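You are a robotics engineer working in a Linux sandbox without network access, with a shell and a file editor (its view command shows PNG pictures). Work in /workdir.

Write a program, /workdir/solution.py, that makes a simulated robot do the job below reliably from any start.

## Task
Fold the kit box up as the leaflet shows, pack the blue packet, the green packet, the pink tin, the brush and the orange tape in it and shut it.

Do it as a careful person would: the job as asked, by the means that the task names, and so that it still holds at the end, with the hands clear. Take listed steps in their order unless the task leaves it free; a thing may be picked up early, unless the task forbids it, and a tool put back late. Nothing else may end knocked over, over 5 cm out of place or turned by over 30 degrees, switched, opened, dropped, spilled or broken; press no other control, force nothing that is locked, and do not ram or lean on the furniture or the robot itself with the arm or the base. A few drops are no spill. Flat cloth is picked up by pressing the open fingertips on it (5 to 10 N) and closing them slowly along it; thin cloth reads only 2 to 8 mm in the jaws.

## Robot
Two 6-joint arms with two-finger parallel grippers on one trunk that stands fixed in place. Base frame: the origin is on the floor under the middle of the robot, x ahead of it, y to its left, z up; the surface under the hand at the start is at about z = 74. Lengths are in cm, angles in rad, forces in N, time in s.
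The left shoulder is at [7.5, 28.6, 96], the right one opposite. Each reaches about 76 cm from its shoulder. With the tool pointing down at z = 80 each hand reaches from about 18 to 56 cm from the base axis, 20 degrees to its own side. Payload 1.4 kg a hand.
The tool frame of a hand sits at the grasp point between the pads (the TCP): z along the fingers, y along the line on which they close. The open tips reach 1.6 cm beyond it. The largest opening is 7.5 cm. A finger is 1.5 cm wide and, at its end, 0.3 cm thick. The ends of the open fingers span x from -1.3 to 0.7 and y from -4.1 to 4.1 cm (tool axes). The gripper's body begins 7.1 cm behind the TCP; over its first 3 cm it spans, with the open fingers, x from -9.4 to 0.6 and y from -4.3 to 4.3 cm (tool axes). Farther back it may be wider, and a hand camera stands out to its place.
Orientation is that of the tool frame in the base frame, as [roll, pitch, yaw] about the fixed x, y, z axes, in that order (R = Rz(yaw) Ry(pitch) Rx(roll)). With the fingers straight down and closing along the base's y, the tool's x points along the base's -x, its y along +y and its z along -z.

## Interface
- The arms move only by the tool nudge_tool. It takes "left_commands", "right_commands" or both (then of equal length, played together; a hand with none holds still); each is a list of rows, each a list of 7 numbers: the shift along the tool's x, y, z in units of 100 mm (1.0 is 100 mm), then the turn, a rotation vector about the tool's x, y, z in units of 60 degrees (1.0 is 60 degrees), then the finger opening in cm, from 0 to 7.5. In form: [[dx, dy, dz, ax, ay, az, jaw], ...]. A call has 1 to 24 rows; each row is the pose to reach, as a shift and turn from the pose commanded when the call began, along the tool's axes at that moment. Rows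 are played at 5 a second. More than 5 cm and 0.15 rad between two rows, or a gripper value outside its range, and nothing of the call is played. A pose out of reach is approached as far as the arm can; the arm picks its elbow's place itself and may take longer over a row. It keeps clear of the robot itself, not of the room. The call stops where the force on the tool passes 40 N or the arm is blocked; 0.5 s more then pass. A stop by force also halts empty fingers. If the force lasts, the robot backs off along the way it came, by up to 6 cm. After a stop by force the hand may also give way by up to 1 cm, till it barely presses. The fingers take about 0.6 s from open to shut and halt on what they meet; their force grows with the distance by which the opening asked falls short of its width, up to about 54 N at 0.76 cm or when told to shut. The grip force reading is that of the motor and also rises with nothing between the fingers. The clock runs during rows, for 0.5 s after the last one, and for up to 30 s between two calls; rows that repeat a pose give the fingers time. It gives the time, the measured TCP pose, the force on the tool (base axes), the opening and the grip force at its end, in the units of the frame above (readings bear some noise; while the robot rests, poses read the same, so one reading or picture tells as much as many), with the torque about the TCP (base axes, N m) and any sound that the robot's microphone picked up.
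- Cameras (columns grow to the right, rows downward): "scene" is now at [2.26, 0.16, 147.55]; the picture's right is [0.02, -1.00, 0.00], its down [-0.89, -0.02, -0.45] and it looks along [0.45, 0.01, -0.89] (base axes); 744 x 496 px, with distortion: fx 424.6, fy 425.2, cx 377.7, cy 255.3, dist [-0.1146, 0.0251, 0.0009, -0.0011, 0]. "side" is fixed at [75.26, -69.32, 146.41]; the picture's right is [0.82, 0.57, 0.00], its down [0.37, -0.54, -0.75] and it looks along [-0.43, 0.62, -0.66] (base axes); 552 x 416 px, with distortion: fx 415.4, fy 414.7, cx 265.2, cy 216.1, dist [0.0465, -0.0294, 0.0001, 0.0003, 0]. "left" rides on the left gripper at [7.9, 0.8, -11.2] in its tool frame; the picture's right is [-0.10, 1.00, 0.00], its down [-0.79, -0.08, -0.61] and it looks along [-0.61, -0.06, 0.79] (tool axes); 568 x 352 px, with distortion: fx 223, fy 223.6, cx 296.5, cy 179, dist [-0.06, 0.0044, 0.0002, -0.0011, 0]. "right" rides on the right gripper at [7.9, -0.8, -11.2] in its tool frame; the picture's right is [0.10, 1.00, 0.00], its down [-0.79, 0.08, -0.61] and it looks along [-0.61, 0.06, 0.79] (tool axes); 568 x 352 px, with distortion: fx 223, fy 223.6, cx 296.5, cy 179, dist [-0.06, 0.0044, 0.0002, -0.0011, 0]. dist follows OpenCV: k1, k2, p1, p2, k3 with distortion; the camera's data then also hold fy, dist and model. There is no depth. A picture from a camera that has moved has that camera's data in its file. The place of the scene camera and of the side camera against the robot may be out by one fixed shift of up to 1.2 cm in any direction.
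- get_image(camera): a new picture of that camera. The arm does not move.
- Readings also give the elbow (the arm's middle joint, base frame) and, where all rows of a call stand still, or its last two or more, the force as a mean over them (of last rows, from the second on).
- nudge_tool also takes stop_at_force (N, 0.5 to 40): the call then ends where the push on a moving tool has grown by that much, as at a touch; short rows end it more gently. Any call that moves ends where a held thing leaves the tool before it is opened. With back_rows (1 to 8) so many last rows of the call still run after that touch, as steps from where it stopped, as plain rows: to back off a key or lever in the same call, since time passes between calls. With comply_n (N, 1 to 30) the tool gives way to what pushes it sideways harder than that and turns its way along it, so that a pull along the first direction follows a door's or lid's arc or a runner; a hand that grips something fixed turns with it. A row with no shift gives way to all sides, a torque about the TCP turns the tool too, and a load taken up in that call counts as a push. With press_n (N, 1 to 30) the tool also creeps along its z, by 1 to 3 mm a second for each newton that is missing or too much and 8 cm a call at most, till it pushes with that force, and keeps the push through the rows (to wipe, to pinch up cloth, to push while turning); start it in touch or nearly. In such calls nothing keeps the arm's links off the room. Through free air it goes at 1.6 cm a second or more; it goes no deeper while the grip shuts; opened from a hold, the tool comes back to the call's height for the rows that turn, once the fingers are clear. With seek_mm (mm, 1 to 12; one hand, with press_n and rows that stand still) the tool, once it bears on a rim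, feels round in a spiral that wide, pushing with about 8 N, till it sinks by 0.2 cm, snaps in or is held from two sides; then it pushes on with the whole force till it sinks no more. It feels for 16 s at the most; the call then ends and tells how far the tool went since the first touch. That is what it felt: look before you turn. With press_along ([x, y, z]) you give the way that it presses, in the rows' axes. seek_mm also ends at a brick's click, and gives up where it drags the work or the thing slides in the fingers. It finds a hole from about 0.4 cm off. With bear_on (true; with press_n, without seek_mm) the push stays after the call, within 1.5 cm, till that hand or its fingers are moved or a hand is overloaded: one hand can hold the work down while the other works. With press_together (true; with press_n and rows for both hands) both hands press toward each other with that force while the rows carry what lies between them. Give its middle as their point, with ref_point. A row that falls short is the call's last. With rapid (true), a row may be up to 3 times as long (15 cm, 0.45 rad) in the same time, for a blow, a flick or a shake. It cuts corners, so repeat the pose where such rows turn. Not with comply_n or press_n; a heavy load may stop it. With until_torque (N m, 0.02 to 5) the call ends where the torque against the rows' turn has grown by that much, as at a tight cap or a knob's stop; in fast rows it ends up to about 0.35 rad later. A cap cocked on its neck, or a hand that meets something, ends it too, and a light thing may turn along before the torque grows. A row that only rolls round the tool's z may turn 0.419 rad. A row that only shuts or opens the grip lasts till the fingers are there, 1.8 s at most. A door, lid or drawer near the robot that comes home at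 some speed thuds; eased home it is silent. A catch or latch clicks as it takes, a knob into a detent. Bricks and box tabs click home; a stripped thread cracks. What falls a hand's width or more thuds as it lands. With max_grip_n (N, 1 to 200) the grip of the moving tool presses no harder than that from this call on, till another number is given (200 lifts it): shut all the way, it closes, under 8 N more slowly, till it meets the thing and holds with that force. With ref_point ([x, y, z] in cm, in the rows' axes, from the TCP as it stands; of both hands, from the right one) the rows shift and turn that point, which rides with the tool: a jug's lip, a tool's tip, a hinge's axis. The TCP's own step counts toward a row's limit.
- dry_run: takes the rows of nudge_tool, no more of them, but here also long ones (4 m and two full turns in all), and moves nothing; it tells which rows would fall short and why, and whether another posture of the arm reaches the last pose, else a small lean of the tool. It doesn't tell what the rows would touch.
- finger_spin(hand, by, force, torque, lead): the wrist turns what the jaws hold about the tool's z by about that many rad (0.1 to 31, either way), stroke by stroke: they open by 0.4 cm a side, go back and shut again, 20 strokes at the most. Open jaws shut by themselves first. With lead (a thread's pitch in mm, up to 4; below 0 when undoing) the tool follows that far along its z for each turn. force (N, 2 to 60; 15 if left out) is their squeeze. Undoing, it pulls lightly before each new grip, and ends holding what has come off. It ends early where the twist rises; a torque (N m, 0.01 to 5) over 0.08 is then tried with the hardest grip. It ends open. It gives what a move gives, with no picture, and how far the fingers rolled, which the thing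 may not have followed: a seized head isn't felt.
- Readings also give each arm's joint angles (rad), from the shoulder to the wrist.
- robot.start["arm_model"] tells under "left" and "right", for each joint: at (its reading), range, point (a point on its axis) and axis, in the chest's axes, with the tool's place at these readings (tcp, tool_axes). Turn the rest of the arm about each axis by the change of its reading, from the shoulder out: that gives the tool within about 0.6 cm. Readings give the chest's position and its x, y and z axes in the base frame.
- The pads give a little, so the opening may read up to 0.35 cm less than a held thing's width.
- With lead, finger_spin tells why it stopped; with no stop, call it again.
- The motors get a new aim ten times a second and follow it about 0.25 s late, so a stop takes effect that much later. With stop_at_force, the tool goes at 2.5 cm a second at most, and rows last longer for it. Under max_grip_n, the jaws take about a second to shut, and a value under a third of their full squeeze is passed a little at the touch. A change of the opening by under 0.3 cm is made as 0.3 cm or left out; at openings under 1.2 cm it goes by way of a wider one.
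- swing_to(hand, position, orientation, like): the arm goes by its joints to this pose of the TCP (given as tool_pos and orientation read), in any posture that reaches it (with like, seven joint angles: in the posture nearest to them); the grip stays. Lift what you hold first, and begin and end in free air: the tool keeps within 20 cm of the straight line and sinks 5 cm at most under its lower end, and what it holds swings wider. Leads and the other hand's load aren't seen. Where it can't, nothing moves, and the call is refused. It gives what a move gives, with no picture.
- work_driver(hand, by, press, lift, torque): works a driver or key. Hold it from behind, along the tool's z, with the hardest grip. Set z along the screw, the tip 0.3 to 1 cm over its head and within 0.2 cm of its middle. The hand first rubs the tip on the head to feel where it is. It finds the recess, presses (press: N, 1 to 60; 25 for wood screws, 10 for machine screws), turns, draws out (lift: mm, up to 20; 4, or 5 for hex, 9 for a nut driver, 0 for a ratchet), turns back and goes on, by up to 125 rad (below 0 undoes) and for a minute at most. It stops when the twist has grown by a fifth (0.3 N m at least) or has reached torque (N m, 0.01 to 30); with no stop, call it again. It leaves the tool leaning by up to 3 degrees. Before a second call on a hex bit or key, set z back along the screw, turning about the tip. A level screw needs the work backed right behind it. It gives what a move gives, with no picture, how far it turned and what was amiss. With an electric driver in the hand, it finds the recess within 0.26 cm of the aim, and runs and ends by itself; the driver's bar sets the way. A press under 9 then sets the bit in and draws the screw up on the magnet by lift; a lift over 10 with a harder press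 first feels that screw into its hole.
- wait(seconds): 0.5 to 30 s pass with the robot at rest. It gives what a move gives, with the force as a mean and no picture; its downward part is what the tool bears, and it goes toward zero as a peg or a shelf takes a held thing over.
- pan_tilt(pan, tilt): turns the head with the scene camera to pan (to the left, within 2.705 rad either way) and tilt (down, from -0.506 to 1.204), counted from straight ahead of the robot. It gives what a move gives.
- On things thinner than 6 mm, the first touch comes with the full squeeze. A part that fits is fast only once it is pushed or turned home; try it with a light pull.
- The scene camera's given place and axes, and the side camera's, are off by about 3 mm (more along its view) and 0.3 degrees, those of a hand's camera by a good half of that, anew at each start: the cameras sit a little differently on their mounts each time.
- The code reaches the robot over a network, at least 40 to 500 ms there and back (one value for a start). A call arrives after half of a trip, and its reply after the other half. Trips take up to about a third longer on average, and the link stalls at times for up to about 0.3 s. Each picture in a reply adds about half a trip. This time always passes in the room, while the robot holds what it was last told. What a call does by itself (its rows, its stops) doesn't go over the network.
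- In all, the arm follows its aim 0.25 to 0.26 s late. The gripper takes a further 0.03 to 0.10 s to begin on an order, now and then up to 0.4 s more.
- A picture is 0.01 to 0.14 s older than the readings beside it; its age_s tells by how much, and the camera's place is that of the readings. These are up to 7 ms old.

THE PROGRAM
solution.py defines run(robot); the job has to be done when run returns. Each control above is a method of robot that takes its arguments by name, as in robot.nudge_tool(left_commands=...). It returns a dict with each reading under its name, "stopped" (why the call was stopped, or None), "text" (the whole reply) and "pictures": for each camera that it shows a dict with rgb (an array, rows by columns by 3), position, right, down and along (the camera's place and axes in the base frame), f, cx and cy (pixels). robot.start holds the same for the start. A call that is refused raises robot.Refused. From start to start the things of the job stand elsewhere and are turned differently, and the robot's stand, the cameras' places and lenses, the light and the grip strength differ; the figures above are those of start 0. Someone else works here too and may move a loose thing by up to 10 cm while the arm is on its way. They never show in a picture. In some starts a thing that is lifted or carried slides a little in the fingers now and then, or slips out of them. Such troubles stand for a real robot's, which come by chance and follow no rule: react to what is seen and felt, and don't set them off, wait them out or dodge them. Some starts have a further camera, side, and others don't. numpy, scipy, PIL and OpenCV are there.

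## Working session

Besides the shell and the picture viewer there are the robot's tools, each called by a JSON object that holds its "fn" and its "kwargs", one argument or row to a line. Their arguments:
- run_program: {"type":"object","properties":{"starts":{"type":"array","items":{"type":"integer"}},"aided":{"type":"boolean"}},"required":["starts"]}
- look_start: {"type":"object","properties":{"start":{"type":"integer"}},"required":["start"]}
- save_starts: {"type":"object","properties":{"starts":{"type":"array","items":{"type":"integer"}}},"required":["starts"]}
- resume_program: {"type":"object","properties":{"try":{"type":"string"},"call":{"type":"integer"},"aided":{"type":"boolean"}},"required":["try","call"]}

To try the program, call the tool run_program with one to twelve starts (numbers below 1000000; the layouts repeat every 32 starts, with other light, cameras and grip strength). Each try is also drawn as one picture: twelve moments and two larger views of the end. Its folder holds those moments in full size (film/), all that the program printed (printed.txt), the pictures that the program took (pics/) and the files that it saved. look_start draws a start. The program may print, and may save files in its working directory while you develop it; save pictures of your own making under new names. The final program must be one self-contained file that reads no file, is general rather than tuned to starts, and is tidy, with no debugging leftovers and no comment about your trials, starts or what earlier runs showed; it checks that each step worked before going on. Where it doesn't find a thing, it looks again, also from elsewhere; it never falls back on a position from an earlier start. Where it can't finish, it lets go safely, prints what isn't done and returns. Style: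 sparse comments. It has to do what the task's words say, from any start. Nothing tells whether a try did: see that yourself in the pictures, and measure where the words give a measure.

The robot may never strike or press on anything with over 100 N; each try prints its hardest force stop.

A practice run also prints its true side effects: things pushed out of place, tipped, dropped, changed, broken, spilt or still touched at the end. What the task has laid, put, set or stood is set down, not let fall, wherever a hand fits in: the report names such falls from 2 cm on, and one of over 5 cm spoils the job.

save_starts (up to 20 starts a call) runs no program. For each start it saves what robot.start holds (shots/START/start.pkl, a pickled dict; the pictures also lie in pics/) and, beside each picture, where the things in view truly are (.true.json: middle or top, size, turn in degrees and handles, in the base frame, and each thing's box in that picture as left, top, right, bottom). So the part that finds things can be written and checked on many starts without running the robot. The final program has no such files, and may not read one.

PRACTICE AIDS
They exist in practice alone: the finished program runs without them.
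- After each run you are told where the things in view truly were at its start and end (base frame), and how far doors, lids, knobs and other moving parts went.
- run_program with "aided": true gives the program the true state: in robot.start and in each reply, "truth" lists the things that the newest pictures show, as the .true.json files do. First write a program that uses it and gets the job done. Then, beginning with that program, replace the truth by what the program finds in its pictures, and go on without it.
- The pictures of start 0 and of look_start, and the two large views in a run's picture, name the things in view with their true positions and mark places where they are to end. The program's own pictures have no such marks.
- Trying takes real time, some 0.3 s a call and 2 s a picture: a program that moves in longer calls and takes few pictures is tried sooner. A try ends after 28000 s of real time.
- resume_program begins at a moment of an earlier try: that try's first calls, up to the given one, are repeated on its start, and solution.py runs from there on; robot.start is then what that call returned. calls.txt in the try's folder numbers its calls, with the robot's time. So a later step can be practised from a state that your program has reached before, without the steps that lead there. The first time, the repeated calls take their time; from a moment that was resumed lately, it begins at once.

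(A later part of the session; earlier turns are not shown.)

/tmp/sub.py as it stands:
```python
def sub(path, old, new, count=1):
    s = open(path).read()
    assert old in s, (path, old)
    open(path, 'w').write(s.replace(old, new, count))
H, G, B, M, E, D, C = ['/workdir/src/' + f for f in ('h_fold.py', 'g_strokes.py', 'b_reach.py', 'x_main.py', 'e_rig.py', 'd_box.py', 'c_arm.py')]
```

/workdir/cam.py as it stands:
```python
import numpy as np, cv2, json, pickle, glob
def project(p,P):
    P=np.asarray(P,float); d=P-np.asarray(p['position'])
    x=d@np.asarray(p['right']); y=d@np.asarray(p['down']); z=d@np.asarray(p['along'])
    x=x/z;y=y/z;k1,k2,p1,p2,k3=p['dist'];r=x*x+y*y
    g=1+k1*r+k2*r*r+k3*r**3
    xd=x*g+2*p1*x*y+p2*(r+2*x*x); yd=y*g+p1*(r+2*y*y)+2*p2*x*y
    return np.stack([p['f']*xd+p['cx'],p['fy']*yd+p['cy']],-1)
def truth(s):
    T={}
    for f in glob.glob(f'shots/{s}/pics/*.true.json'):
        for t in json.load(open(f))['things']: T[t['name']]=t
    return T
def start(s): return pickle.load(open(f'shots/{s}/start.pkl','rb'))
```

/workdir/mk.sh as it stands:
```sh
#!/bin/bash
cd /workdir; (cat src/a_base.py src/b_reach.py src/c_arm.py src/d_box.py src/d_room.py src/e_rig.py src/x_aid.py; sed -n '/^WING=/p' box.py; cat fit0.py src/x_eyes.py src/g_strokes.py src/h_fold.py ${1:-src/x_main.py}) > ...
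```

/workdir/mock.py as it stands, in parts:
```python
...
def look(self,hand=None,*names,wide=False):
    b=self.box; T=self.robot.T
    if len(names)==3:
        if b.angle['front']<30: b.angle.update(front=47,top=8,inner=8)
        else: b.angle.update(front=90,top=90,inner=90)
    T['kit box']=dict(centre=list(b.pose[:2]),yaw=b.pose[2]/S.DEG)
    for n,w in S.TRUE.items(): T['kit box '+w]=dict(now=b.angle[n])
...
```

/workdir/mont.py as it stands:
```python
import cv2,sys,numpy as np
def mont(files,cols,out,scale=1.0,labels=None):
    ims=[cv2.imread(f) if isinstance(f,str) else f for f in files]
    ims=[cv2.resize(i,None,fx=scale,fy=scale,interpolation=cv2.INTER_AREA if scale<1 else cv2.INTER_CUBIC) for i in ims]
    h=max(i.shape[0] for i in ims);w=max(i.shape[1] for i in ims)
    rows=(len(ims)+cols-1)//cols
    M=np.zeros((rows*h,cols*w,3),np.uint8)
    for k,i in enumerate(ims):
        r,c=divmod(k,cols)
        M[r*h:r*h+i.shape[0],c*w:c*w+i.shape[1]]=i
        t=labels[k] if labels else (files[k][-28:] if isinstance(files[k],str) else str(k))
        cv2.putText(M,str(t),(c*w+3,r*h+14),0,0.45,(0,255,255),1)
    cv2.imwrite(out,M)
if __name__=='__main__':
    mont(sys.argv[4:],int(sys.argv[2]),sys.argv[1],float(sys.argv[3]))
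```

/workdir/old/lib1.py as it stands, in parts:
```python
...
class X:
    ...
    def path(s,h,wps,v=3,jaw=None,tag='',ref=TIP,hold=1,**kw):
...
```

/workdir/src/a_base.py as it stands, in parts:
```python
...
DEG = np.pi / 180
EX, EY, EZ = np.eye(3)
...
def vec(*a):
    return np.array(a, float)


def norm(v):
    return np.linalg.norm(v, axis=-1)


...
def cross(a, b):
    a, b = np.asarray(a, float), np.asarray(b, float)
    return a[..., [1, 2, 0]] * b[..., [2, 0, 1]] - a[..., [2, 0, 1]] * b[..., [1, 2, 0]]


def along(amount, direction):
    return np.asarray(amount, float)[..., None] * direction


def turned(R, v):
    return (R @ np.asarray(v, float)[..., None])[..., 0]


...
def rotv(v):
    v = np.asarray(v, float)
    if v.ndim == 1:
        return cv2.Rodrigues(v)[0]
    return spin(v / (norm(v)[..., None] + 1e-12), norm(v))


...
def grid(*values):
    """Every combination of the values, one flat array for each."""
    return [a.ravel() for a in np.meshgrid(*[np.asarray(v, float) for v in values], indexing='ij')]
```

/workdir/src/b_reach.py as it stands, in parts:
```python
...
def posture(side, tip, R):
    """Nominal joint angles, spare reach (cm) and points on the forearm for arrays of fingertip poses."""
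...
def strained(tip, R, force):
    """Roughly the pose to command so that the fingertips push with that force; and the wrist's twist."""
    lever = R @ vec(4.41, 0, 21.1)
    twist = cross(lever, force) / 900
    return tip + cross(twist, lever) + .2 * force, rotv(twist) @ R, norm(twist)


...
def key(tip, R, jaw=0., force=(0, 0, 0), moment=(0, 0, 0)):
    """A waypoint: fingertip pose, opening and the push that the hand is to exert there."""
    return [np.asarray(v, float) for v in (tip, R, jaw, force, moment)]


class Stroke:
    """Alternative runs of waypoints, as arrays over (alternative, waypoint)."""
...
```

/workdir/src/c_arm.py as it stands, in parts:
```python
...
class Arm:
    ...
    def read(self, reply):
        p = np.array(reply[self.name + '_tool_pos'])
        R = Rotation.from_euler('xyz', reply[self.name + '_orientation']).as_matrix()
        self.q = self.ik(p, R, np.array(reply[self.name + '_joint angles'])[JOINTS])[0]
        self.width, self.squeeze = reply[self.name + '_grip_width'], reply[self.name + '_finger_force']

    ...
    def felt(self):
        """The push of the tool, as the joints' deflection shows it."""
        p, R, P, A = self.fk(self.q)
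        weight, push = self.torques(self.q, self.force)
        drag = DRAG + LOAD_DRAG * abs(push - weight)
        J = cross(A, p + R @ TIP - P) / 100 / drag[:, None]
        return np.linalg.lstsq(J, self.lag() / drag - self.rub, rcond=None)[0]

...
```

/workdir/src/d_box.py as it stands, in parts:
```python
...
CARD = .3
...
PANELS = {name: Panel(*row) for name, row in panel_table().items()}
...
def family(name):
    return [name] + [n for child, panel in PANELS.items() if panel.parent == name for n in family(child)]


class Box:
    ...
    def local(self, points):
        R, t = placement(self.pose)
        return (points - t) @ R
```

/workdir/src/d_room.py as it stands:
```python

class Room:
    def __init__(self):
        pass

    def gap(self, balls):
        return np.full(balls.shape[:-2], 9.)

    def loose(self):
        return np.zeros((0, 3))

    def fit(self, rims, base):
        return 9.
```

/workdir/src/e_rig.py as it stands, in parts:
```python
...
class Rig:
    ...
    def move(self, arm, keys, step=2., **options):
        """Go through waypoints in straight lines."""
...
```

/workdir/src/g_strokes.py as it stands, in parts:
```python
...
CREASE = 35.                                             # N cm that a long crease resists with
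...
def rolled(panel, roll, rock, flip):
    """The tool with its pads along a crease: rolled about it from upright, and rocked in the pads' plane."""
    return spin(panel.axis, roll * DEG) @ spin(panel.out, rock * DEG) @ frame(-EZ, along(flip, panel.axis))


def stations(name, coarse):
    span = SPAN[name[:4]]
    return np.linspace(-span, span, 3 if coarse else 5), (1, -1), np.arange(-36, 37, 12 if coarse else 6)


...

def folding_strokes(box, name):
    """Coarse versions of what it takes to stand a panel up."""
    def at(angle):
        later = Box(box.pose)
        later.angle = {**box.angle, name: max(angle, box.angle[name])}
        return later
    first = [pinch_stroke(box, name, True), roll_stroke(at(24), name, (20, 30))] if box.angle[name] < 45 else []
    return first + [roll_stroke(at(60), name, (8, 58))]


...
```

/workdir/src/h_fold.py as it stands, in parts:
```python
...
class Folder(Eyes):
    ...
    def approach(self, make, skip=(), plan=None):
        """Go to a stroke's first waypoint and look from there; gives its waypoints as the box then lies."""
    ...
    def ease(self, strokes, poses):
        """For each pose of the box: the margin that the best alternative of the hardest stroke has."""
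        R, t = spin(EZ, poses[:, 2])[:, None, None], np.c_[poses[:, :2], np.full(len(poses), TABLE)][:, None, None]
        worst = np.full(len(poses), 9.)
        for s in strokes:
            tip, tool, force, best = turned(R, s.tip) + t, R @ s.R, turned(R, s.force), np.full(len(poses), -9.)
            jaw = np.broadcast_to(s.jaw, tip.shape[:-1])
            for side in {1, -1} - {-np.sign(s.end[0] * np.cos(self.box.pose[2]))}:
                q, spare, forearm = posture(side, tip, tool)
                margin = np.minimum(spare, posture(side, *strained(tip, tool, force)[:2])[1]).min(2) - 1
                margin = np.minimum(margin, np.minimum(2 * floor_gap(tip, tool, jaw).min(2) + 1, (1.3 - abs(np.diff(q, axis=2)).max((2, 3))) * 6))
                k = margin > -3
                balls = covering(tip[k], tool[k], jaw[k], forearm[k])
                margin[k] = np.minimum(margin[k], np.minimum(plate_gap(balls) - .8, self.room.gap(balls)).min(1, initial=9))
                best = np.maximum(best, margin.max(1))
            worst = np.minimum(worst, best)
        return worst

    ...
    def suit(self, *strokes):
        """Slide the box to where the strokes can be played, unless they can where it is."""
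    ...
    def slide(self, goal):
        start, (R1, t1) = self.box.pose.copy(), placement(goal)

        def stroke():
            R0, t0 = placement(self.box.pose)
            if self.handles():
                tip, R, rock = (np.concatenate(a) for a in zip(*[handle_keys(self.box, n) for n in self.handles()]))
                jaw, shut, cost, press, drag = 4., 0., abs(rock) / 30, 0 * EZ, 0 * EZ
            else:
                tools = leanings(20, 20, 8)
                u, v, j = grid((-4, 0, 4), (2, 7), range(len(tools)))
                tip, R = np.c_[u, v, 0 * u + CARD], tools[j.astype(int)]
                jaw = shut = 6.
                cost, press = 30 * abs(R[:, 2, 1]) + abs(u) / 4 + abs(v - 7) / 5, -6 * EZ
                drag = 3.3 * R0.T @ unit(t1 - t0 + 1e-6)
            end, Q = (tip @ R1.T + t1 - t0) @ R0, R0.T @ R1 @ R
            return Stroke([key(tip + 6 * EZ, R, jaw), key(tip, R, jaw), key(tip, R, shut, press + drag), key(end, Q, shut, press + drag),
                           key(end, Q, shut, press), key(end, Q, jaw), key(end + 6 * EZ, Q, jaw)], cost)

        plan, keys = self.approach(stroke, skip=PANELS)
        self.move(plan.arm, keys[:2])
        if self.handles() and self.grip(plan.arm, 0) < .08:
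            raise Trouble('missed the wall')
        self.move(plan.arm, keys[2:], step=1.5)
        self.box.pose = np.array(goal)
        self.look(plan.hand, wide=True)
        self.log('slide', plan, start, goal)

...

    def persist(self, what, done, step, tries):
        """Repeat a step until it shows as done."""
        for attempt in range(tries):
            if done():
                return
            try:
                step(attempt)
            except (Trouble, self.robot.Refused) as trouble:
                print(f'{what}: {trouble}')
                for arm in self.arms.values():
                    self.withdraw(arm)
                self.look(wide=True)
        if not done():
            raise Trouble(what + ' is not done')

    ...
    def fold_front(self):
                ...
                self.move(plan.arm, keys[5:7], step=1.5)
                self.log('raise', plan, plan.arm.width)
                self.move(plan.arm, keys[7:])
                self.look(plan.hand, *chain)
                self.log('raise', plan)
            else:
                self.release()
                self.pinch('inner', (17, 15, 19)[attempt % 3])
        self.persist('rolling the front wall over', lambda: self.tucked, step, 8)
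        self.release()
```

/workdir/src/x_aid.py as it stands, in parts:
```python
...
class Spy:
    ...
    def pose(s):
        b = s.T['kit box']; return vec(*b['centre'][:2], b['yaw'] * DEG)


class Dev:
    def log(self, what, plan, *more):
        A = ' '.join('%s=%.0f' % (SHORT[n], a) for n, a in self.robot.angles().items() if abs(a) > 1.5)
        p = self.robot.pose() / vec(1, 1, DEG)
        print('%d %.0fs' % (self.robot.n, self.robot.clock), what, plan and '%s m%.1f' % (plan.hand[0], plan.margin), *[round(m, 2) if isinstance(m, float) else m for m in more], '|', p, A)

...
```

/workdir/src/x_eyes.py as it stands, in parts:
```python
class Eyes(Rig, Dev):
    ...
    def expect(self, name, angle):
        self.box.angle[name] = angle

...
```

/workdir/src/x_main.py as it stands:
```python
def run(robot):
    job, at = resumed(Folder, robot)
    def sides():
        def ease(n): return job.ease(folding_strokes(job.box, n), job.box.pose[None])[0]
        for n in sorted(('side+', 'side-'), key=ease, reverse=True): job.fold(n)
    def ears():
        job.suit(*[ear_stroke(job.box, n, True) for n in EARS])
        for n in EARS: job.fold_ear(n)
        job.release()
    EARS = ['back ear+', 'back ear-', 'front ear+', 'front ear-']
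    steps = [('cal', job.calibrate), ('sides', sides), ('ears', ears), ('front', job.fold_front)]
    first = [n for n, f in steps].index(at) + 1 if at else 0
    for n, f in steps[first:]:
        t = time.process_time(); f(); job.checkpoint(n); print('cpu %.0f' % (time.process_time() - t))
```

View /workdir/runs/034_start27/film.png

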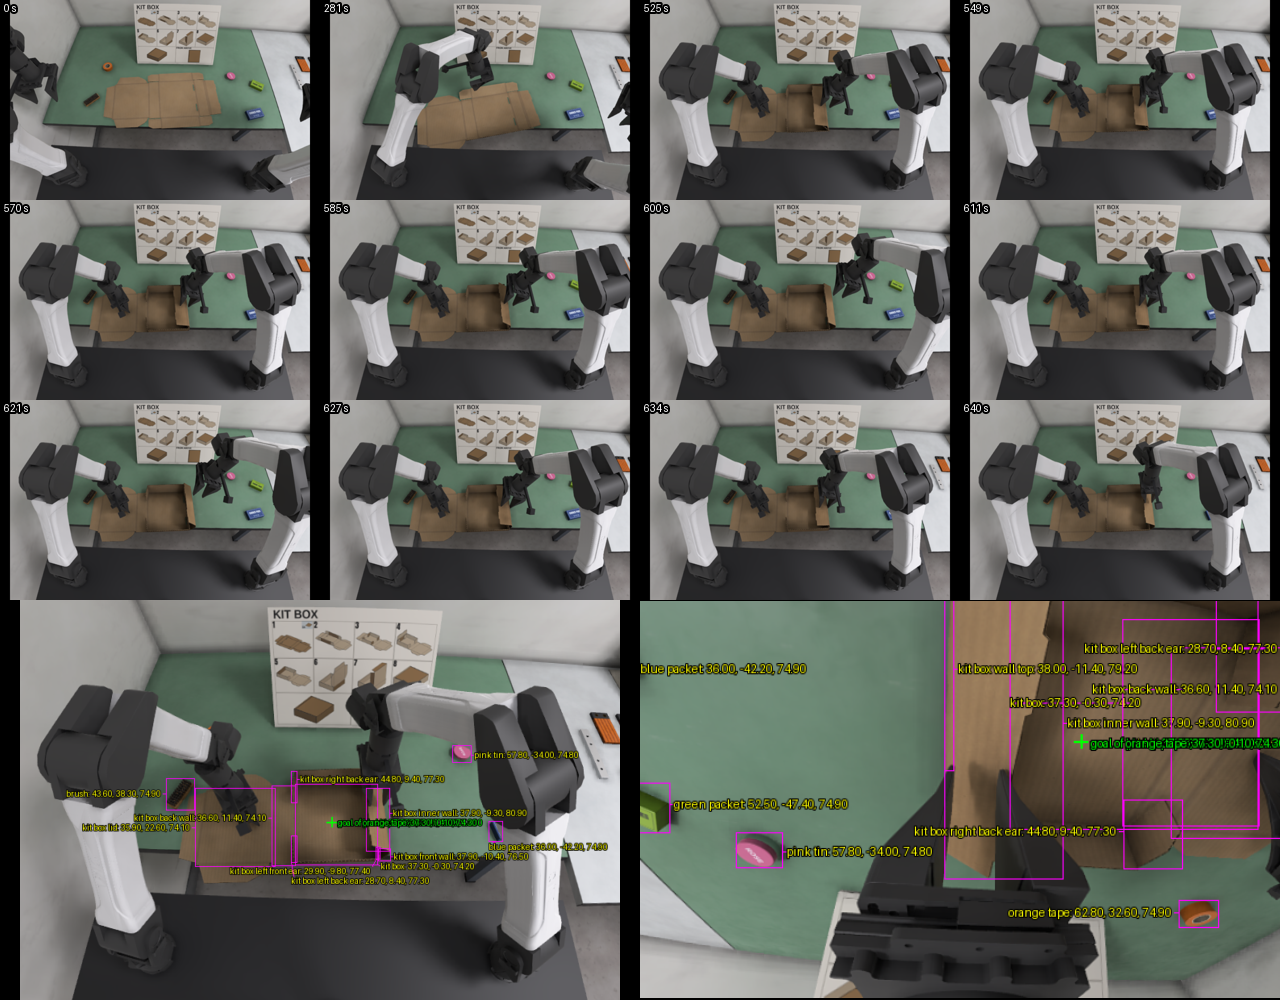

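```bash
cd /workdir; cat > /tmp/p3.py <<'EOF'
from sub import *
sub(G, "def folding_strokes(", '''def flatten_stroke(box, name, coarse=False):
    """One fingertip stands on the panel's parent while the other lays the panel flat onto it."""
    panel, start = PANELS[name], box.angle[name]
    t, flip, rock = grid(*stations(name, coarse))
    behind = min(panel.length + .5, 7. - panel.length * np.cos(start * DEG))
    foot = vec(*panel.crease[:2], CARD) - behind * panel.out

    def at(angle, roll=None, press=8., jaw=None, lift=0., shift=0.):
        out, normal = rotv(panel.axis * angle * DEG) @ panel.out, rotv(panel.axis * angle * DEG) @ EZ
        touch, edge = (panel.crease + r * out - CARD / 2 * normal - foot for r in (.66 * panel.length, panel.length))
        roll = np.arctan2(touch[2], touch @ panel.out) / DEG if roll is None else roll
        closing = rotv(panel.axis * roll * DEG) @ panel.out
        jaw = jaw or min(7.5, max(touch @ closing, edge @ closing))
        R, push = rolled(panel, roll, rock, flip), normal * max(0., angle - start) * CREASE / 80 / norm(touch + foot - panel.crease)
        corner = turned(R, along(.65 * np.clip(-8 * R[:, 2, 0], -1, 1), EX) + along(flip * (jaw / 2 + .15), EY))
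        force = (push[2] - press) * EZ
        return key(foot + along(t, panel.axis) - corner + lift * EZ + shift * panel.out, R, jaw, force,
                   cross(touch, push) + cross(corner, force))

    keys = [at(start, 3, 0, 7.5, 7, .8), at(start, 3, 0, 7.5, 1.5, .8), at(start, 3, 0, 7.5, .6), at(start, 3, 9, 7.5),
            at(92, 16), at(112, 27), at(132), at(152), at(168, press=6), at(182, press=5),
            at(150), at(112, 27), at(90, 12, 6, 7.5), at(start, 3, 0, 7.5), at(start, 3, 0, 7.5, 7, .8)]
    return Stroke(keys[::2] if coarse else keys, cost=abs(t) / 100 + abs(rock) / 40)


def folding_strokes(''')
sub(H, "    def persist(", '''    def flatten(self, name):
        plan, keys = self.approach(lambda: flatten_stroke(self.box, name), family(name))
        self.move(plan.arm, keys[:4])
        for i in range(4, 10):
            self.move(plan.arm, keys[i:i + 1], step=1.)
            self.look(plan.hand)
            self.log('  flat', plan, i, self.box.local(plan.arm.pose()[0]), self.box.local(keys[i][0]), plan.arm.width, plan.arm.felt())
        self.move(plan.arm, keys[10:])
        self.expect(name, 90.)
        self.look(plan.hand, name)
        self.log('flatten', plan, name)

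    def persist(''')
sub(H, "lambda: self.tucked, step, 8)", "lambda: self.tucked, step, 4)")
sub(M, "('ears', ears)", "('flat', flat), ('ears', ears)")
sub(M, "    def ears():", """    def flat():
        for n in ('side+', 'side-'):
            job.suit(flatten_stroke(job.box, n, True)); job.flatten(n)
    def ears():""")
EOF
PYTHONPATH=/tmp python3 /tmp/p3.py; ./mk.sh; for s in 27; do echo == $s; timeout 280 python3 mock.py $s 2>&1 | cut -c1-150 | sed -n '/checkpoint sides/,/checkpoint ears/p'; done
```

```text
== 27
checkpoint sides call 69
cpu 4
72 166s   flat l m0.7 4 [ 6.9  7.2 -0.4] [7.9 6.5 1.3] 6.66 [ 0.1  0.3 -1.5] | [36.3 -5.6 13. ] s+=79 s-=79
73 168s   flat l m0.7 5 [ 5.2  8.  -0.9] [7.1 6.5 1.7] 5.47 [ 0.4  0.3 -1.7] | [36.3 -5.6 13. ] s+=79 s-=79
74 169s   flat l m0.7 6 [ 3.4  9.  -2.4] [6.4 6.6 1.6] 4.2 [ 0.5  0.4 -1.5] | [36.3 -5.6 13. ] s+=79 s-=79
75 171s   flat l m0.7 7 [ 0.9 10.4 -4.9] [6.  6.5 1.2] 3.09 [ 0.1 -0.2  1. ] | [36.3 -5.6 13. ] s+=79 s-=79
76 172s   flat l m0.7 8 [ 1.2 10.1 -4.7] [5.9 6.5 0.7] 2.42 [-0.  -0.3  0.3] | [36.3 -5.6 13. ] s+=79 s-=79
77 174s   flat l m0.7 9 [ 3.2  9.1 -5. ] [5.9 6.5 0.3] 2.22 [ 0.2 -0.1 -0.2] | [36.3 -5.6 13. ] s+=79 s-=79
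78 179s flatten l m0.7 side+ | [36.3 -5.6 13. ] s+=90 s-=79
81 185s   flat l m0.7 4 [-8.5  7.5 -0.8] [-7.9  6.5  1.3] 6.66 [-0.1 -0.2 -1.7] | [36.3 -5.6 13. ] s+=90 s-=79
82 187s   flat l m0.7 5 [-6.9  7.3 -1.2] [-7.1  6.5  1.7] 5.47 [-0.3 -0.2 -1.9] | [36.3 -5.6 13. ] s+=90 s-=79
83 188s   flat l m0.7 6 [-5.2  7.1 -2.6] [-6.4  6.6  1.6] 4.2 [-0.3 -0.2 -1.7] | [36.3 -5.6 13. ] s+=90 s-=79
84 190s   flat l m0.7 7 [-3.6  6.3 -3.5] [-6.   6.5  1.2] 3.09 [0.  0.3 1.1] | [36.3 -5.6 13. ] s+=90 s-=79
85 191s   flat l m0.7 8 [-4.8  7.  -3.1] [-5.9  6.5  0.7] 2.42 [-0.1  0.2  0.7] | [36.3 -5.6 13. ] s+=90 s-=79
86 193s   flat l m0.7 9 [-7.2  8.5 -3.2] [-5.9  6.5  0.3] 2.22 [-0.1  0.2 -0.1] | [36.3 -5.6 13. ] s+=90 s-=79
87 198s flatten l m0.7 side- | [36.3 -5.6 13. ] s+=90 s-=90
checkpoint flat call 88
cpu 0
94 216s slide r m4.3 [36.3 -5.6  0.2] [38.3 -2.6 -0.1] | [38.3 -2.6 -3. ] s+=90 s-=90
103 246s ear l m1.3 back ear+ [162.] 0.22 | [38.3 -2.6 -3. ] s+=90 be+=84 s-=90
113 277s ear l m1.4 back ear- [162.] 0.22 | [38.3 -2.6 -3. ] s+=90 be+=84 s-=90 be-=84
123 308s ear r m3.5 front ear+ [162.] 0.22 | [38.3 -2.6 -3. ] s+=90 fe+=84 be+=84 s-=90 be-=84
133 338s ear r m1.9 front ear- [162.] 0.22 | [38.3 -2.6 -3. ] s+=90 fe+=84 be+=84 s-=90 fe-=84 be-=84
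checkpoint ears call 135
```

{"fn": "resume_program", "kwargs": {
  "try": "034_start27",
  "call": 164,
  "aided": true
}}

```text
start 27: the program crashed; ended at 315 s after 20 calls; force stops 1, the hardest at 40 N; side effects: wj kit is still touched; wj kit right side is still touched; picture: runs/035_start27/film.png
truly, at the start (base frame, cm): kit box middle [44.3, -5.6, 74.1], turned 5.0 degrees; blue packet middle [36.0, -42.2, 74.9], turned -77.0 degrees; kit box inside top [44.3, -5.4, 74.3], turned 5.0 degrees; green packet middle [52.5, -47.4, 74.9], turned 61.0 degrees; pink tin middle [57.8, -34.0, 74.8], turned 19.0 degrees; brush middle [42.0, 37.0, 74.9], turned -46.0 degrees; orange tape middle [62.8, 32.6, 74.9], turned -150.0 degrees; kit box lid flap middle [41.6, 28.0, 74.1], turned to 0.0 degrees (shut 90.0, open 0.0); kit box left lid wing middle [30.8, 16.7, 74.1], turned to 0.0 degrees (shut 90.0, open 0.0); kit box lid middle [42.5, 17.3, 74.1], turned to 0.0 degrees (shut 90.0, open 0.0); kit box left front ear middle [32.6, -18.3, 74.1], turned to -0.0 degrees (shut 90.0, open 0.0); kit box inner wall middle [45.7, -23.0, 74.1], turned to -0.0 degrees (shut 90.0, open 0.0); kit box right lid wing middle [54.1, 18.6, 74.1], turned to 0.0 degrees (shut 90.0, open 0.0); kit box wall top middle [45.4, -20.1, 74.1], turned to -0.0 degrees (shut 90.0, open 0.0); kit box left back ear middle [30.7, 5.1, 74.1], turned to 0.0 degrees (shut 90.0, open 0.0)
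truly, at the end (base frame, cm): kit box middle [36.0, -4.5, 74.1], turned 13.0 degrees; blue packet middle [36.0, -42.2, 74.9], turned -77.0 degrees; kit box inside top [35.9, -4.3, 74.3], turned 13.0 degrees; green packet middle [52.5, -47.4, 74.9], turned 61.0 degrees; pink tin middle [57.8, -34.0, 74.8], turned 19.0 degrees; brush middle [42.0, 37.0, 74.9], turned -46.0 degrees; orange tape middle [62.8, 32.6, 74.9], turned -150.0 degrees; kit box right back ear middle [43.0, 9.2, 76.7], turned to -1.3 degrees (shut 90.0, open 0.0); kit box right side middle [45.6, -2.2, 76.7], turned to 95.7 degrees (shut 90.0, open 0.0); kit box back wall middle [33.3, 6.9, 74.2], turned to 0.4 degrees (shut 90.0, open 0.0); kit box right lid wing middle [42.0, 20.8, 74.2], turned to 0.5 degrees (shut 90.0, open 0.0); kit box lid middle [30.7, 17.9, 74.2], turned to -0.5 degrees (shut 90.0, open 0.0); kit box right front ear middle [48.3, -13.6, 76.7], turned to -1.1 degrees (shut 90.0, open 0.0); kit box left back ear middle [22.7, 4.4, 76.6], turned to -0.3 degrees (shut 90.0, open 0.0); kit box front wall middle [38.6, -15.9, 74.2], turned to 0.5 degrees (shut 90.0, open 0.0); kit box left side middle [25.4, -6.9, 76.6], turned to 73.6 degrees (shut 90.0, open 0.0)
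truly, parts that move: kit box lid flap turns from 90 (shut) to 0 (open) degrees: 0 at the start, 0 to 0 on the way, 0 at the end; kit box left lid wing turns from 90 (shut) to 0 (open) degrees: 0 at the start, 0 to 0.1 on the way, 0 at the end; kit box lid turns from 90 (shut) to 0 (open) degrees: 0 at the start, -0.5 to 0.1 on the way, -0.5 at the end; kit box left front ear turns from 90 (shut) to 0 (open) degrees: -0 at the start, -6.3 to 0.2 on the way, -1.1 at the end; kit box inner wall turns from 90 (shut) to 0 (open) degrees: -0 at the start, -0 to -0 on the way, 0 at the end; kit box right lid wing turns from 90 (shut) to 0 (open) degrees: 0 at the start, 0 to 0.5 on the way, 0.5 at the end; kit box wall top turns from 90 (shut) to 0 (open) degrees: -0 at the start, -0 to -0 on the way, -0 at the end; kit box left back ear turns from 90 (shut) to 0 (open) degrees: 0 at the start, -3.3 to 5.5 on the way, -0.3 at the end
resumed /workdir/ck/034_start27_sides.pkl
171 306s   flat l m0.5 4 [7.9 6.7 1.2] [7.9 6.5 1.3] 6.62 [ 0.8 -0.2 -5. ] | [36.3 -4.3 13. ] s+=89 be+=-2 s-=74
174 308s   flat l m0.5 5 [7.2 6.6 1.7] [7.1 6.5 1.7] 5.44 [-0.1 -0.4 -6.6] | [36.3 -4.3 13. ] s+=108 be+=-2 s-=74
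177 310s   flat l m0.5 6 [6.6 6.6 1.7] [6.4 6.6 1.6] 4.14 [ -0.9  -1.  -10.9] | [36.3 -4.3 13. ] s+=125 be+=-2 s-=74
180 311s   flat l m0.5 7 [6.5 6.6 1.4] [6.  6.5 1.2] 3.2 [ -0.6  -0.7 -16.3] | [36.3 -4.3 13. ] s+=138 fe+=-6 be+=-6 s-=74
183 313s   flat l m0.5 8 [7.2 6.5 1.1] [5.9 6.5 0.7] 2.48 [ -1.5  -1.  -16.9] | [36.3 -4.3 13. ] s+=140 fe+=-8 be+=-9 s-=74
Traceback (most recent call last):
  File "solution.py", line 1250, in run
    t = time.process_time(); f(); job.checkpoint(n); print('cpu %.0f' % (time.process_time() - t))
                             ~^^
  File "solution.py", line 1241, in flat
    job.suit(flatten_stroke(job.box, n, True)); job.flatten(n)
                                                ~~~~~~~~~~~^^^
  File "solution.py", line 1122, in flatten
    self.move(plan.arm, keys[i:i + 1], step=1.)
    ~~~~~~~~~^^^^^^^^^^^^^^^^^^^^^^^^^^^^^^^^^^
  File "solution.py", line 506, in move
    self.play(arm, arm.commands(track), jaws, **options)
    ~~~~~~~~~^^^^^^^^^^^^^^^^^^^^^^^^^^^^^^^^^^^^^^^^^^^
  File "solution.py", line 491, in play
    raise Trouble(f"the {arm.name} arm stopped: {reply['stopped'] or 'out of reach'}")
<run_path>.Trouble: the left arm stopped: stopped in row 7 (left hand): the force on the tool passed its limit at 40 N (the readings are from after the stop); the commanded pose is now the measured one
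```

```bash
cd /workdir; ls runs/035_start27/pics runs/035_start27/film; cd runs/035_start27/pics; python3 /workdir/mont.py /workdir/v/a.png 2 1.1 $(ls *left.png | tail -4); tail -3 ../calls.txt | cut -c1-400
```

```text
runs/035_start27/film:
00_0s.png
01_20s.png
02_44s.png
03_64s.png
04_91s.png
05_113s.png
06_152s.png
07_189s.png
08_244s.png
09_288s.png
10_310s.png
11_315s.png

runs/035_start27/pics:
198_scene.json
198_scene.png
199_left.json
199_left.png
202_scene.json
202_scene.png
203_left.json
203_left.png
205_scene.json
205_scene.png
206_left.json
206_left.png
208_scene.json
208_scene.png
209_left.json
209_left.png
211_scene.json
211_scene.png
212_left.json
212_left.png
214_scene.json
214_scene.png
215_left.json
215_left.png
182 313.1 s get_image
183 313.3 s get_image
184 315.2 s nudge_tool
```

View /workdir/v/a.png

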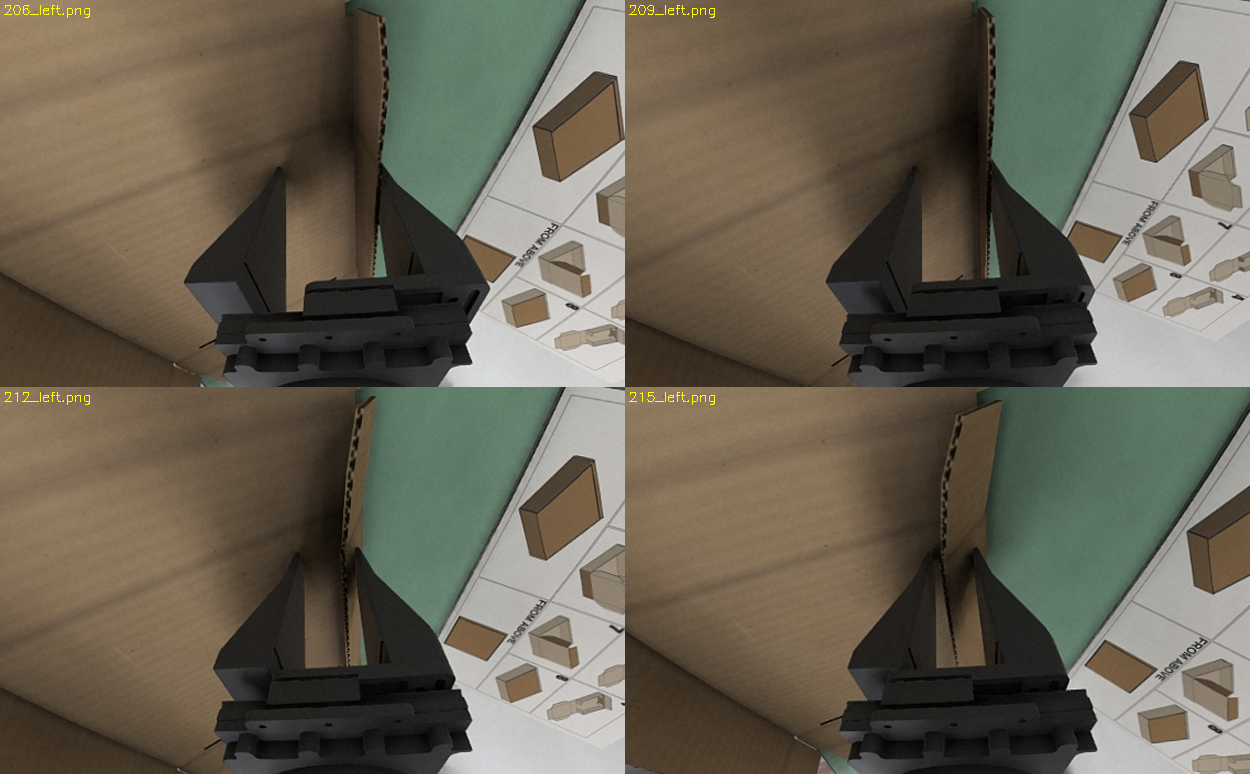

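```bash
cd /workdir; python3 - <<'EOF'
s = open('src/g_strokes.py').read()
a = s.index('def flatten_stroke'); b = s.index('def folding_strokes')
s = s[:a] + '''def flatten_stroke(box, name, coarse=False):
    """One fingertip stands on the panel's parent while the other lays the panel flat onto it."""
    panel, start = PANELS[name], box.angle[name]
    t, flip, rock = grid(*stations(name, coarse))
    behind = min(panel.length + .9, 7.1 - panel.length * np.cos(start * DEG))
    foot = vec(*panel.crease[:2], CARD) - behind * panel.out

    def at(angle, press, roll=None, jaw=None, lift=0., shift=0.):
        out, normal = rotv(panel.axis * angle * DEG) @ panel.out, rotv(panel.axis * angle * DEG) @ EZ
        lever = panel.length * np.interp(angle, (125, 170), (.7, .8))
        touch, edge = (panel.crease + r * out - CARD / 2 * normal - foot for r in (lever, panel.length))
        roll = np.arctan2(touch[2], touch @ panel.out) / DEG if roll is None else roll
        closing = rotv(panel.axis * roll * DEG) @ panel.out
        jaw = jaw or min(7.5, max(touch @ closing, edge @ closing))
        R, push = rolled(panel, roll, rock, flip), normal * max(0., angle - start) * CREASE / 70 / lever
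        corner = turned(R, along(.65 * np.clip(-8 * R[:, 2, 0], -1, 1), EX) + along(flip * (jaw / 2 + .15), EY))
        force = -press * (EZ + .15 * (angle > 100) * panel.out)
        return key(foot + along(t, panel.axis) - corner + lift * EZ + shift * panel.out, R, jaw, force,
                   cross(touch, push) + cross(corner, force))

    keys = [at(start, 0, 3, 7.5, 7, .8), at(start, 0, 3, 7.5, 1.5, .8), at(start, 0, 3, 7.5, .6), at(start, 12, 3, 7.5),
            at(92, 15, 17), at(112, 19, 30), at(132, 21), at(152, 21), at(168, 21), at(181, 19),
            at(150, 18), at(112, 13, 30), at(90, 8, 12, 7.5), at(start, 0, 3, 7.5), at(start, 0, 3, 7.5, 7, .8)]
    return Stroke(keys[::2] if coarse else keys, cost=abs(t) / 100 + abs(rock) / 40)


''' + s[b:]
open('src/g_strokes.py', 'w').write(s)
EOF
./mk.sh; for s in 27; do echo == $s; timeout 280 python3 mock.py $s 2>&1 | cut -c1-150 | sed -n '/checkpoint sides/,/checkpoint flat/p'; done
```

```text
== 27
checkpoint sides call 69
cpu 4
Traceback (most recent call last):
  File "/workdir/mock.py", line 47, in <module>
    m=Mock(int(sys.argv[1])); S.run(m); print('calls',m.n,'time',round(m.t))
                              ~~~~~^^^
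  File "/workdir/solution.py", line 1251, in run
    t = time.process_time(); f(); job.checkpoint(n); print('cpu %.0f' % (time.process_time() - t))
                             ~^^
  File "/workdir/solution.py", line 1242, in flat
    job.suit(flatten_stroke(job.box, n, True)); job.flatten(n)
                                                ~~~~~~~~~~~^^^
  File "/workdir/solution.py", line 1120, in flatten
    plan, keys = self.approach(lambda: flatten_stroke(self.box, name), family(name))
                 ~~~~~~~~~~~~~^^^^^^^^^^^^^^^^^^^^^^^^^^^^^^^^^^^^^^^^^^^^^^^^^^^^^^
  File "/workdir/solution.py", line 1003, in approach
    raise Trouble('no posture for the stroke')
sol.Trouble: no posture for the stroke
```

```bash
cd /workdir; python3 - <<'EOF'
s = open('src/g_strokes.py').read()
a = s.index('def flatten_stroke'); b = s.index('def folding_strokes')
s = s[:a] + '''def flatten_stroke(box, name, coarse=False):
    """The back of the shut fingers bears on an upright panel's edge and lays it flat onto its parent."""
    panel, start = PANELS[name], box.angle[name]
    t, flip, rock = grid(*stations(name, coarse))

    def at(angle, down, inward, roll=28., lift=0.):
        Q, tilt = rotv(panel.axis * angle * DEG), rotv(panel.axis * roll * DEG)
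        if angle < 137:
            tip = Q @ (panel.length * panel.out - CARD / 2 * EZ) + tilt @ (.68 * panel.out - 1.1 * EZ)
        else:
            tip = Q @ ((panel.length - 1.15) * panel.out - CARD / 2 * EZ) + tilt @ (.3 * panel.out)
        tip = panel.crease + tip + along(t, panel.axis) + along(lift + .5 * abs(np.sin(rock * DEG)), EZ)
        return key(tip, rolled(panel, roll, rock, flip), 0., -down * EZ - inward * panel.out)

    keys = [at(start, 0, 0, lift=5), at(start, 0, 0, lift=.8), at(start, 7, 2.5), at(95, 8, 3), at(115, 8, 2.5), at(135, 9, 3),
            at(150, 12, 3, 22), at(165, 15, 2.5, 15), at(181, 18, 2, 8), at(150, 6, 1.5, 22), at(115, 1, 1), at(90, 0, 0),
            at(90, 0, 0, lift=5)]
    return Stroke(keys[::2] if coarse else keys, cost=abs(t) / 100 + abs(rock) / 30)


''' + s[b:]
open('src/g_strokes.py', 'w').write(s)
from sys import path; path.append('/tmp')
from sub import *
sub(H, """        self.move(plan.arm, keys[:4])
        for i in range(4, 10):""", """        self.move(plan.arm, keys[:2])
        for i in range(2, 9):""")
sub(H, "self.move(plan.arm, keys[10:])\n        self.expect(name, 90.)", "self.move(plan.arm, keys[9:])\n        self.expect(name, 90.)")
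sub(H, "margin = np.minimum(spare, posture(side, *strained(tip, tool, force)[:2])[1]).min(2) - 1", "*aim, twist = strained(tip, tool, force)\n                margin = np.minimum.reduce([spare - 1, posture(side, *aim)[1] - 1, (.24 - twist) * 40]).min(2)")
EOF
./mk.sh; for s in 27; do echo == $s; timeout 280 python3 mock.py $s 2>&1 | cut -c1-150 | sed -n '/checkpoint sides/,/checkpoint flat/p'; done
```

```text
== 27
checkpoint sides call 65
cpu 4
69 157s   flat r m1.6 2 [ 7.1 -0.8 -1. ] [12.4  0.   4.4] 0.22 [-0.4 -1.   3.1] | [36.3 -2.6 13. ] s+=79 s-=79
70 159s   flat r m1.6 3 [ 5.9 -1.2  0.5] [11.   0.   4.5] 0.22 [ 0.2 -0.3 -1. ] | [36.3 -2.6 13. ] s+=79 s-=79
71 160s   flat r m1.6 4 [ 4.6 -1.2  0.4] [9.3 0.  4.1] 0.22 [ 0.3 -0.3 -1.2] | [36.3 -2.6 13. ] s+=79 s-=79
72 161s   flat r m1.6 5 [ 2.4 -1.5 -0.9] [7.8 0.  3.2] 0.22 [ 0.3 -0.3 -0.9] | [36.3 -2.6 13. ] s+=79 s-=79
73 163s   flat r m1.6 6 [-0.5 -2.1 -3.4] [7.1 0.  2.3] 0.22 [ 0.3  0.1 -0.1] | [36.3 -2.6 13. ] s+=79 s-=79
74 164s   flat r m1.6 7 [-1.1 -1.9 -4.4] [6.7 0.  1.4] 0.22 [ 0.2  0.2 -0.2] | [36.3 -2.6 13. ] s+=79 s-=79
75 166s   flat r m1.6 8 [-0.7 -1.5 -5.8] [ 6.5 -0.   0.3] 0.22 [ 0.   0.2 -0.1] | [36.3 -2.6 13. ] s+=79 s-=79
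76 169s flatten r m1.6 side+ | [36.3 -2.6 13. ] s+=90 s-=79
81 184s   flat l m1.6 2 [-10.1   3.4   1. ] [-12.4   3.5   4.4] 0.22 [ 0.6 -0.4  5.1] | [36.3 -2.6 13. ] s+=90 s-=79
82 185s   flat l m1.6 3 [-7.9  3.8  1.4] [-11.    3.5   4.5] 0.22 [-0.9 -1.2 -0.8] | [36.3 -2.6 13. ] s+=90 s-=79
83 186s   flat l m1.6 4 [-6.5  3.8  1. ] [-9.3  3.5  4.1] 0.22 [-0.8 -1.2 -0.8] | [36.3 -2.6 13. ] s+=90 s-=79
84 188s   flat l m1.6 5 [-4.6  3.8 -0.3] [-7.8  3.5  3.2] 0.22 [-0.8 -1.3 -0.7] | [36.3 -2.6 13. ] s+=90 s-=79
85 189s   flat l m1.6 6 [-3.8  2.4 -0.8] [-7.1  3.5  2.3] 0.22 [-0.2  0.3  0.8] | [36.3 -2.6 13. ] s+=90 s-=79
86 190s   flat l m1.6 7 [-4.1  2.7 -2.1] [-6.7  3.5  1.4] 0.22 [-0.2  0.2  0.4] | [36.3 -2.6 13. ] s+=90 s-=79
87 192s   flat l m1.6 8 [-5.2  3.3 -3.6] [-6.5  3.5  0.3] 0.22 [-0.2  0.1  0.1] | [36.3 -2.6 13. ] s+=90 s-=79
88 195s flatten l m1.6 side- | [36.3 -2.6 13. ] s+=90 s-=90
checkpoint flat call 89
```

{"fn": "resume_program", "kwargs": {
  "try": "034_start27",
  "call": 164,
  "aided": true
}}

```text
start 27: the program crashed; ended at 359 s after 64 calls; force stops 0; side effects: wj kit right side is still touched; picture: runs/036_start27/film.png
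truly, at the start (base frame, cm): kit box middle [44.3, -5.6, 74.1], turned 5.0 degrees; blue packet middle [36.0, -42.2, 74.9], turned -77.0 degrees; kit box inside top [44.3, -5.4, 74.3], turned 5.0 degrees; green packet middle [52.5, -47.4, 74.9], turned 61.0 degrees; pink tin middle [57.8, -34.0, 74.8], turned 19.0 degrees; brush middle [42.0, 37.0, 74.9], turned -46.0 degrees; orange tape middle [62.8, 32.6, 74.9], turned -150.0 degrees; kit box lid flap middle [41.6, 28.0, 74.1], turned to 0.0 degrees (shut 90.0, open 0.0); kit box left lid wing middle [30.8, 16.7, 74.1], turned to 0.0 degrees (shut 90.0, open 0.0); kit box lid middle [42.5, 17.3, 74.1], turned to 0.0 degrees (shut 90.0, open 0.0); kit box left front ear middle [32.6, -18.3, 74.1], turned to -0.0 degrees (shut 90.0, open 0.0); kit box inner wall middle [45.7, -23.0, 74.1], turned to -0.0 degrees (shut 90.0, open 0.0); kit box right lid wing middle [54.1, 18.6, 74.1], turned to 0.0 degrees (shut 90.0, open 0.0); kit box wall top middle [45.4, -20.1, 74.1], turned to -0.0 degrees (shut 90.0, open 0.0); kit box left back ear middle [30.7, 5.1, 74.1], turned to 0.0 degrees (shut 90.0, open 0.0)
truly, at the end (base frame, cm): kit box middle [30.8, 4.5, 8.0], turned -153.0 degrees; blue packet middle [36.0, -42.2, 74.9], turned -77.0 degrees; green packet middle [52.5, -47.4, 74.9], turned 61.0 degrees; pink tin middle [57.8, -34.0, 74.8], turned 19.0 degrees; brush middle [42.0, 37.0, 74.9], turned -46.0 degrees; orange tape middle [62.8, 32.6, 74.9], turned -150.0 degrees; leaflet middle [75.5, -4.4, 87.3], turned -90.0 degrees
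truly, parts that move: kit box lid flap turns from 90 (shut) to 0 (open) degrees: 0 at the start, 0 to 0 on the way, 0 at the end; kit box left lid wing turns from 90 (shut) to 0 (open) degrees: 0 at the start, 0 to 0 on the way, 0 at the end; kit box lid turns from 90 (shut) to 0 (open) degrees: 0 at the start, 0 to 0 on the way, 0 at the end; kit box left front ear turns from 90 (shut) to 0 (open) degrees: -0 at the start, -1 to -0 on the way, -1 at the end; kit box inner wall turns from 90 (shut) to 0 (open) degrees: -0 at the start, -0 to -0 on the way, -0 at the end; kit box right lid wing turns from 90 (shut) to 0 (open) degrees: 0 at the start, 0 to 0.5 on the way, 0.5 at the end; kit box wall top turns from 90 (shut) to 0 (open) degrees: -0 at the start, -0 to -0 on the way, 0 at the end; kit box left back ear turns from 90 (shut) to 0 (open) degrees: 0 at the start, -0.3 to 0 on the way, -0.3 at the end
. ] s+=73 be+=-2 s-=74
175 313s   flat r m1.6 3 [15.7  0.8  1.6] [18.8  2.3  4.5] 0.0 [-0.6 -0.4 -4.7] | [28.3 -5.1  3. ] s+=25 be+=-2 s-=74
178 315s   flat r m1.6 4 [16.3  1.   0.3] [20.1  3.9  4.1] 0.0 [ 0.5  0.3 -3.8] | [25.  -4.4 -5. ] s+=8 s-=74
181 316s   flat r m1.6 5 [16.4  1.1 -0. ] [19.1  3.8  3.2] 0.0 [-1.9  0.3 -4. ] | [24.5 -4.3 -6. ] s+=5 s-=74
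184 318s   flat r m1.6 6 [16.   1.3 -0.1] [18.5  3.8  2.3] 0.0 [-2.4  0.  -5.9] | [24.4 -4.2 -7. ] s+=6 s-=74
187 320s   flat r m1.6 7 [16.   1.  -0.1] [18.2  3.3  1.4] 0.0 [ -1.8   0.4 -10.2] | [24.4 -4.2 -6. ] s+=9 s-=74
190 321s   flat r m1.6 8 [16.1  1.  -0.2] [18.   3.3  0.3] 0.0 [ -0.7   0.6 -17.4] | [24.4 -4.2 -6. ] s+=13 s-=74
193 325s flatten r m1.6 side+ | [  30.8    4.5 -153. ] s+=13 s-=74
201 339s   flat l m1.6 2 [-10.3  -0.7   1.6] [-12.8   0.    4.3] 0.0 [-0.8 -0.3  0.8] | [  30.8    4.5 -153. ] s+=13 s-=74
204 340s   flat l m1.6 3 [-8.  -1.6  1.4] [-11.   -0.    4.5] 0.0 [ 0.1 -0.7 -0.4] | [  30.8    4.5 -153. ] s+=13 s-=74
207 342s   flat l m1.6 4 [-6.6 -1.6  1.2] [-9.3  0.   4.1] 0.0 [ 0.4 -0.8 -1.5] | [  30.8    4.5 -153. ] s+=13 s-=74
210 343s   flat l m1.6 5 [-5.1 -1.1  0.5] [-7.8 -0.   3.2] 0.0 [-0.5 -0.5 -0.9] | [  30.8    4.5 -153. ] s+=13 s-=74
213 345s   flat l m1.6 6 [-4.6 -1.1  0.2] [-7.1  0.   2.3] 0.0 [-0.8 -0.8 -5.8] | [  30.8    4.5 -153. ] s+=13 s-=74
216 346s   flat l m1.6 7 [-4.6 -1.1  0.2] [-6.7 -0.   1.4] 0.0 [ -0.6  -0.6 -11.9] | [  30.8    4.5 -153. ] s+=13 s-=74
219 348s   flat l m1.6 8 [-4.6 -1.1  0.1] [-6.5 -0.   0.3] 0.0 [  0.1  -0.1 -19.4] | [  30.8    4.5 -153. ] s+=13 s-=74
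222 352s flatten l m1.6 side- | [  30.8    4.5 -153. ] s+=13 s-=74
checkpoint flat call 223
cpu 1
Traceback (most recent call last):
  File "solution.py", line 1246, in run
    t = time.process_time(); f(); job.checkpoint(n); print('cpu %.0f' % (time.process_time() - t))
                             ~^^
  File "solution.py", line 1239, in ears
    job.suit(*[ear_stroke(job.box, n, True) for n in EARS])
    ~~~~~~~~^^^^^^^^^^^^^^^^^^^^^^^^^^^^^^^^^^^^^^^^^^^^^^^
  File "solution.py", line 1047, in suit
    self.slide(poses[keep[i]])
    ~~~~~~~~~~^^^^^^^^^^^^^^^^
  File "solution.py", line 1071, in slide
    raise Trouble('missed the wall')
<run_path>.Trouble: missed the wall
```

```bash
cd /workdir; head -5 runs/036_start27/printed.txt; cd runs/036_start27/pics; python3 /workdir/mont.py /workdir/v/a.png 2 1.0 $(ls *right.png | head -4)
```

```text
resumed /workdir/ck/034_start27_sides.pkl
172 312s   flat r m1.6 2 [12.5  0.6  4.4] [12.8 -0.   4.3] 0.0 [-0.8 -1.4 -8.2] | [36.2 -4.3 13. ] s+=73 be+=-2 s-=74
175 313s   flat r m1.6 3 [15.7  0.8  1.6] [18.8  2.3  4.5] 0.0 [-0.6 -0.4 -4.7] | [28.3 -5.1  3. ] s+=25 be+=-2 s-=74
178 315s   flat r m1.6 4 [16.3  1.   0.3] [20.1  3.9  4.1] 0.0 [ 0.5  0.3 -3.8] | [25.  -4.4 -5. ] s+=8 s-=74
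181 316s   flat r m1.6 5 [16.4  1.1 -0. ] [19.1  3.8  3.2] 0.0 [-1.9  0.3 -4. ] | [24.5 -4.3 -6. ] s+=5 s-=74
```

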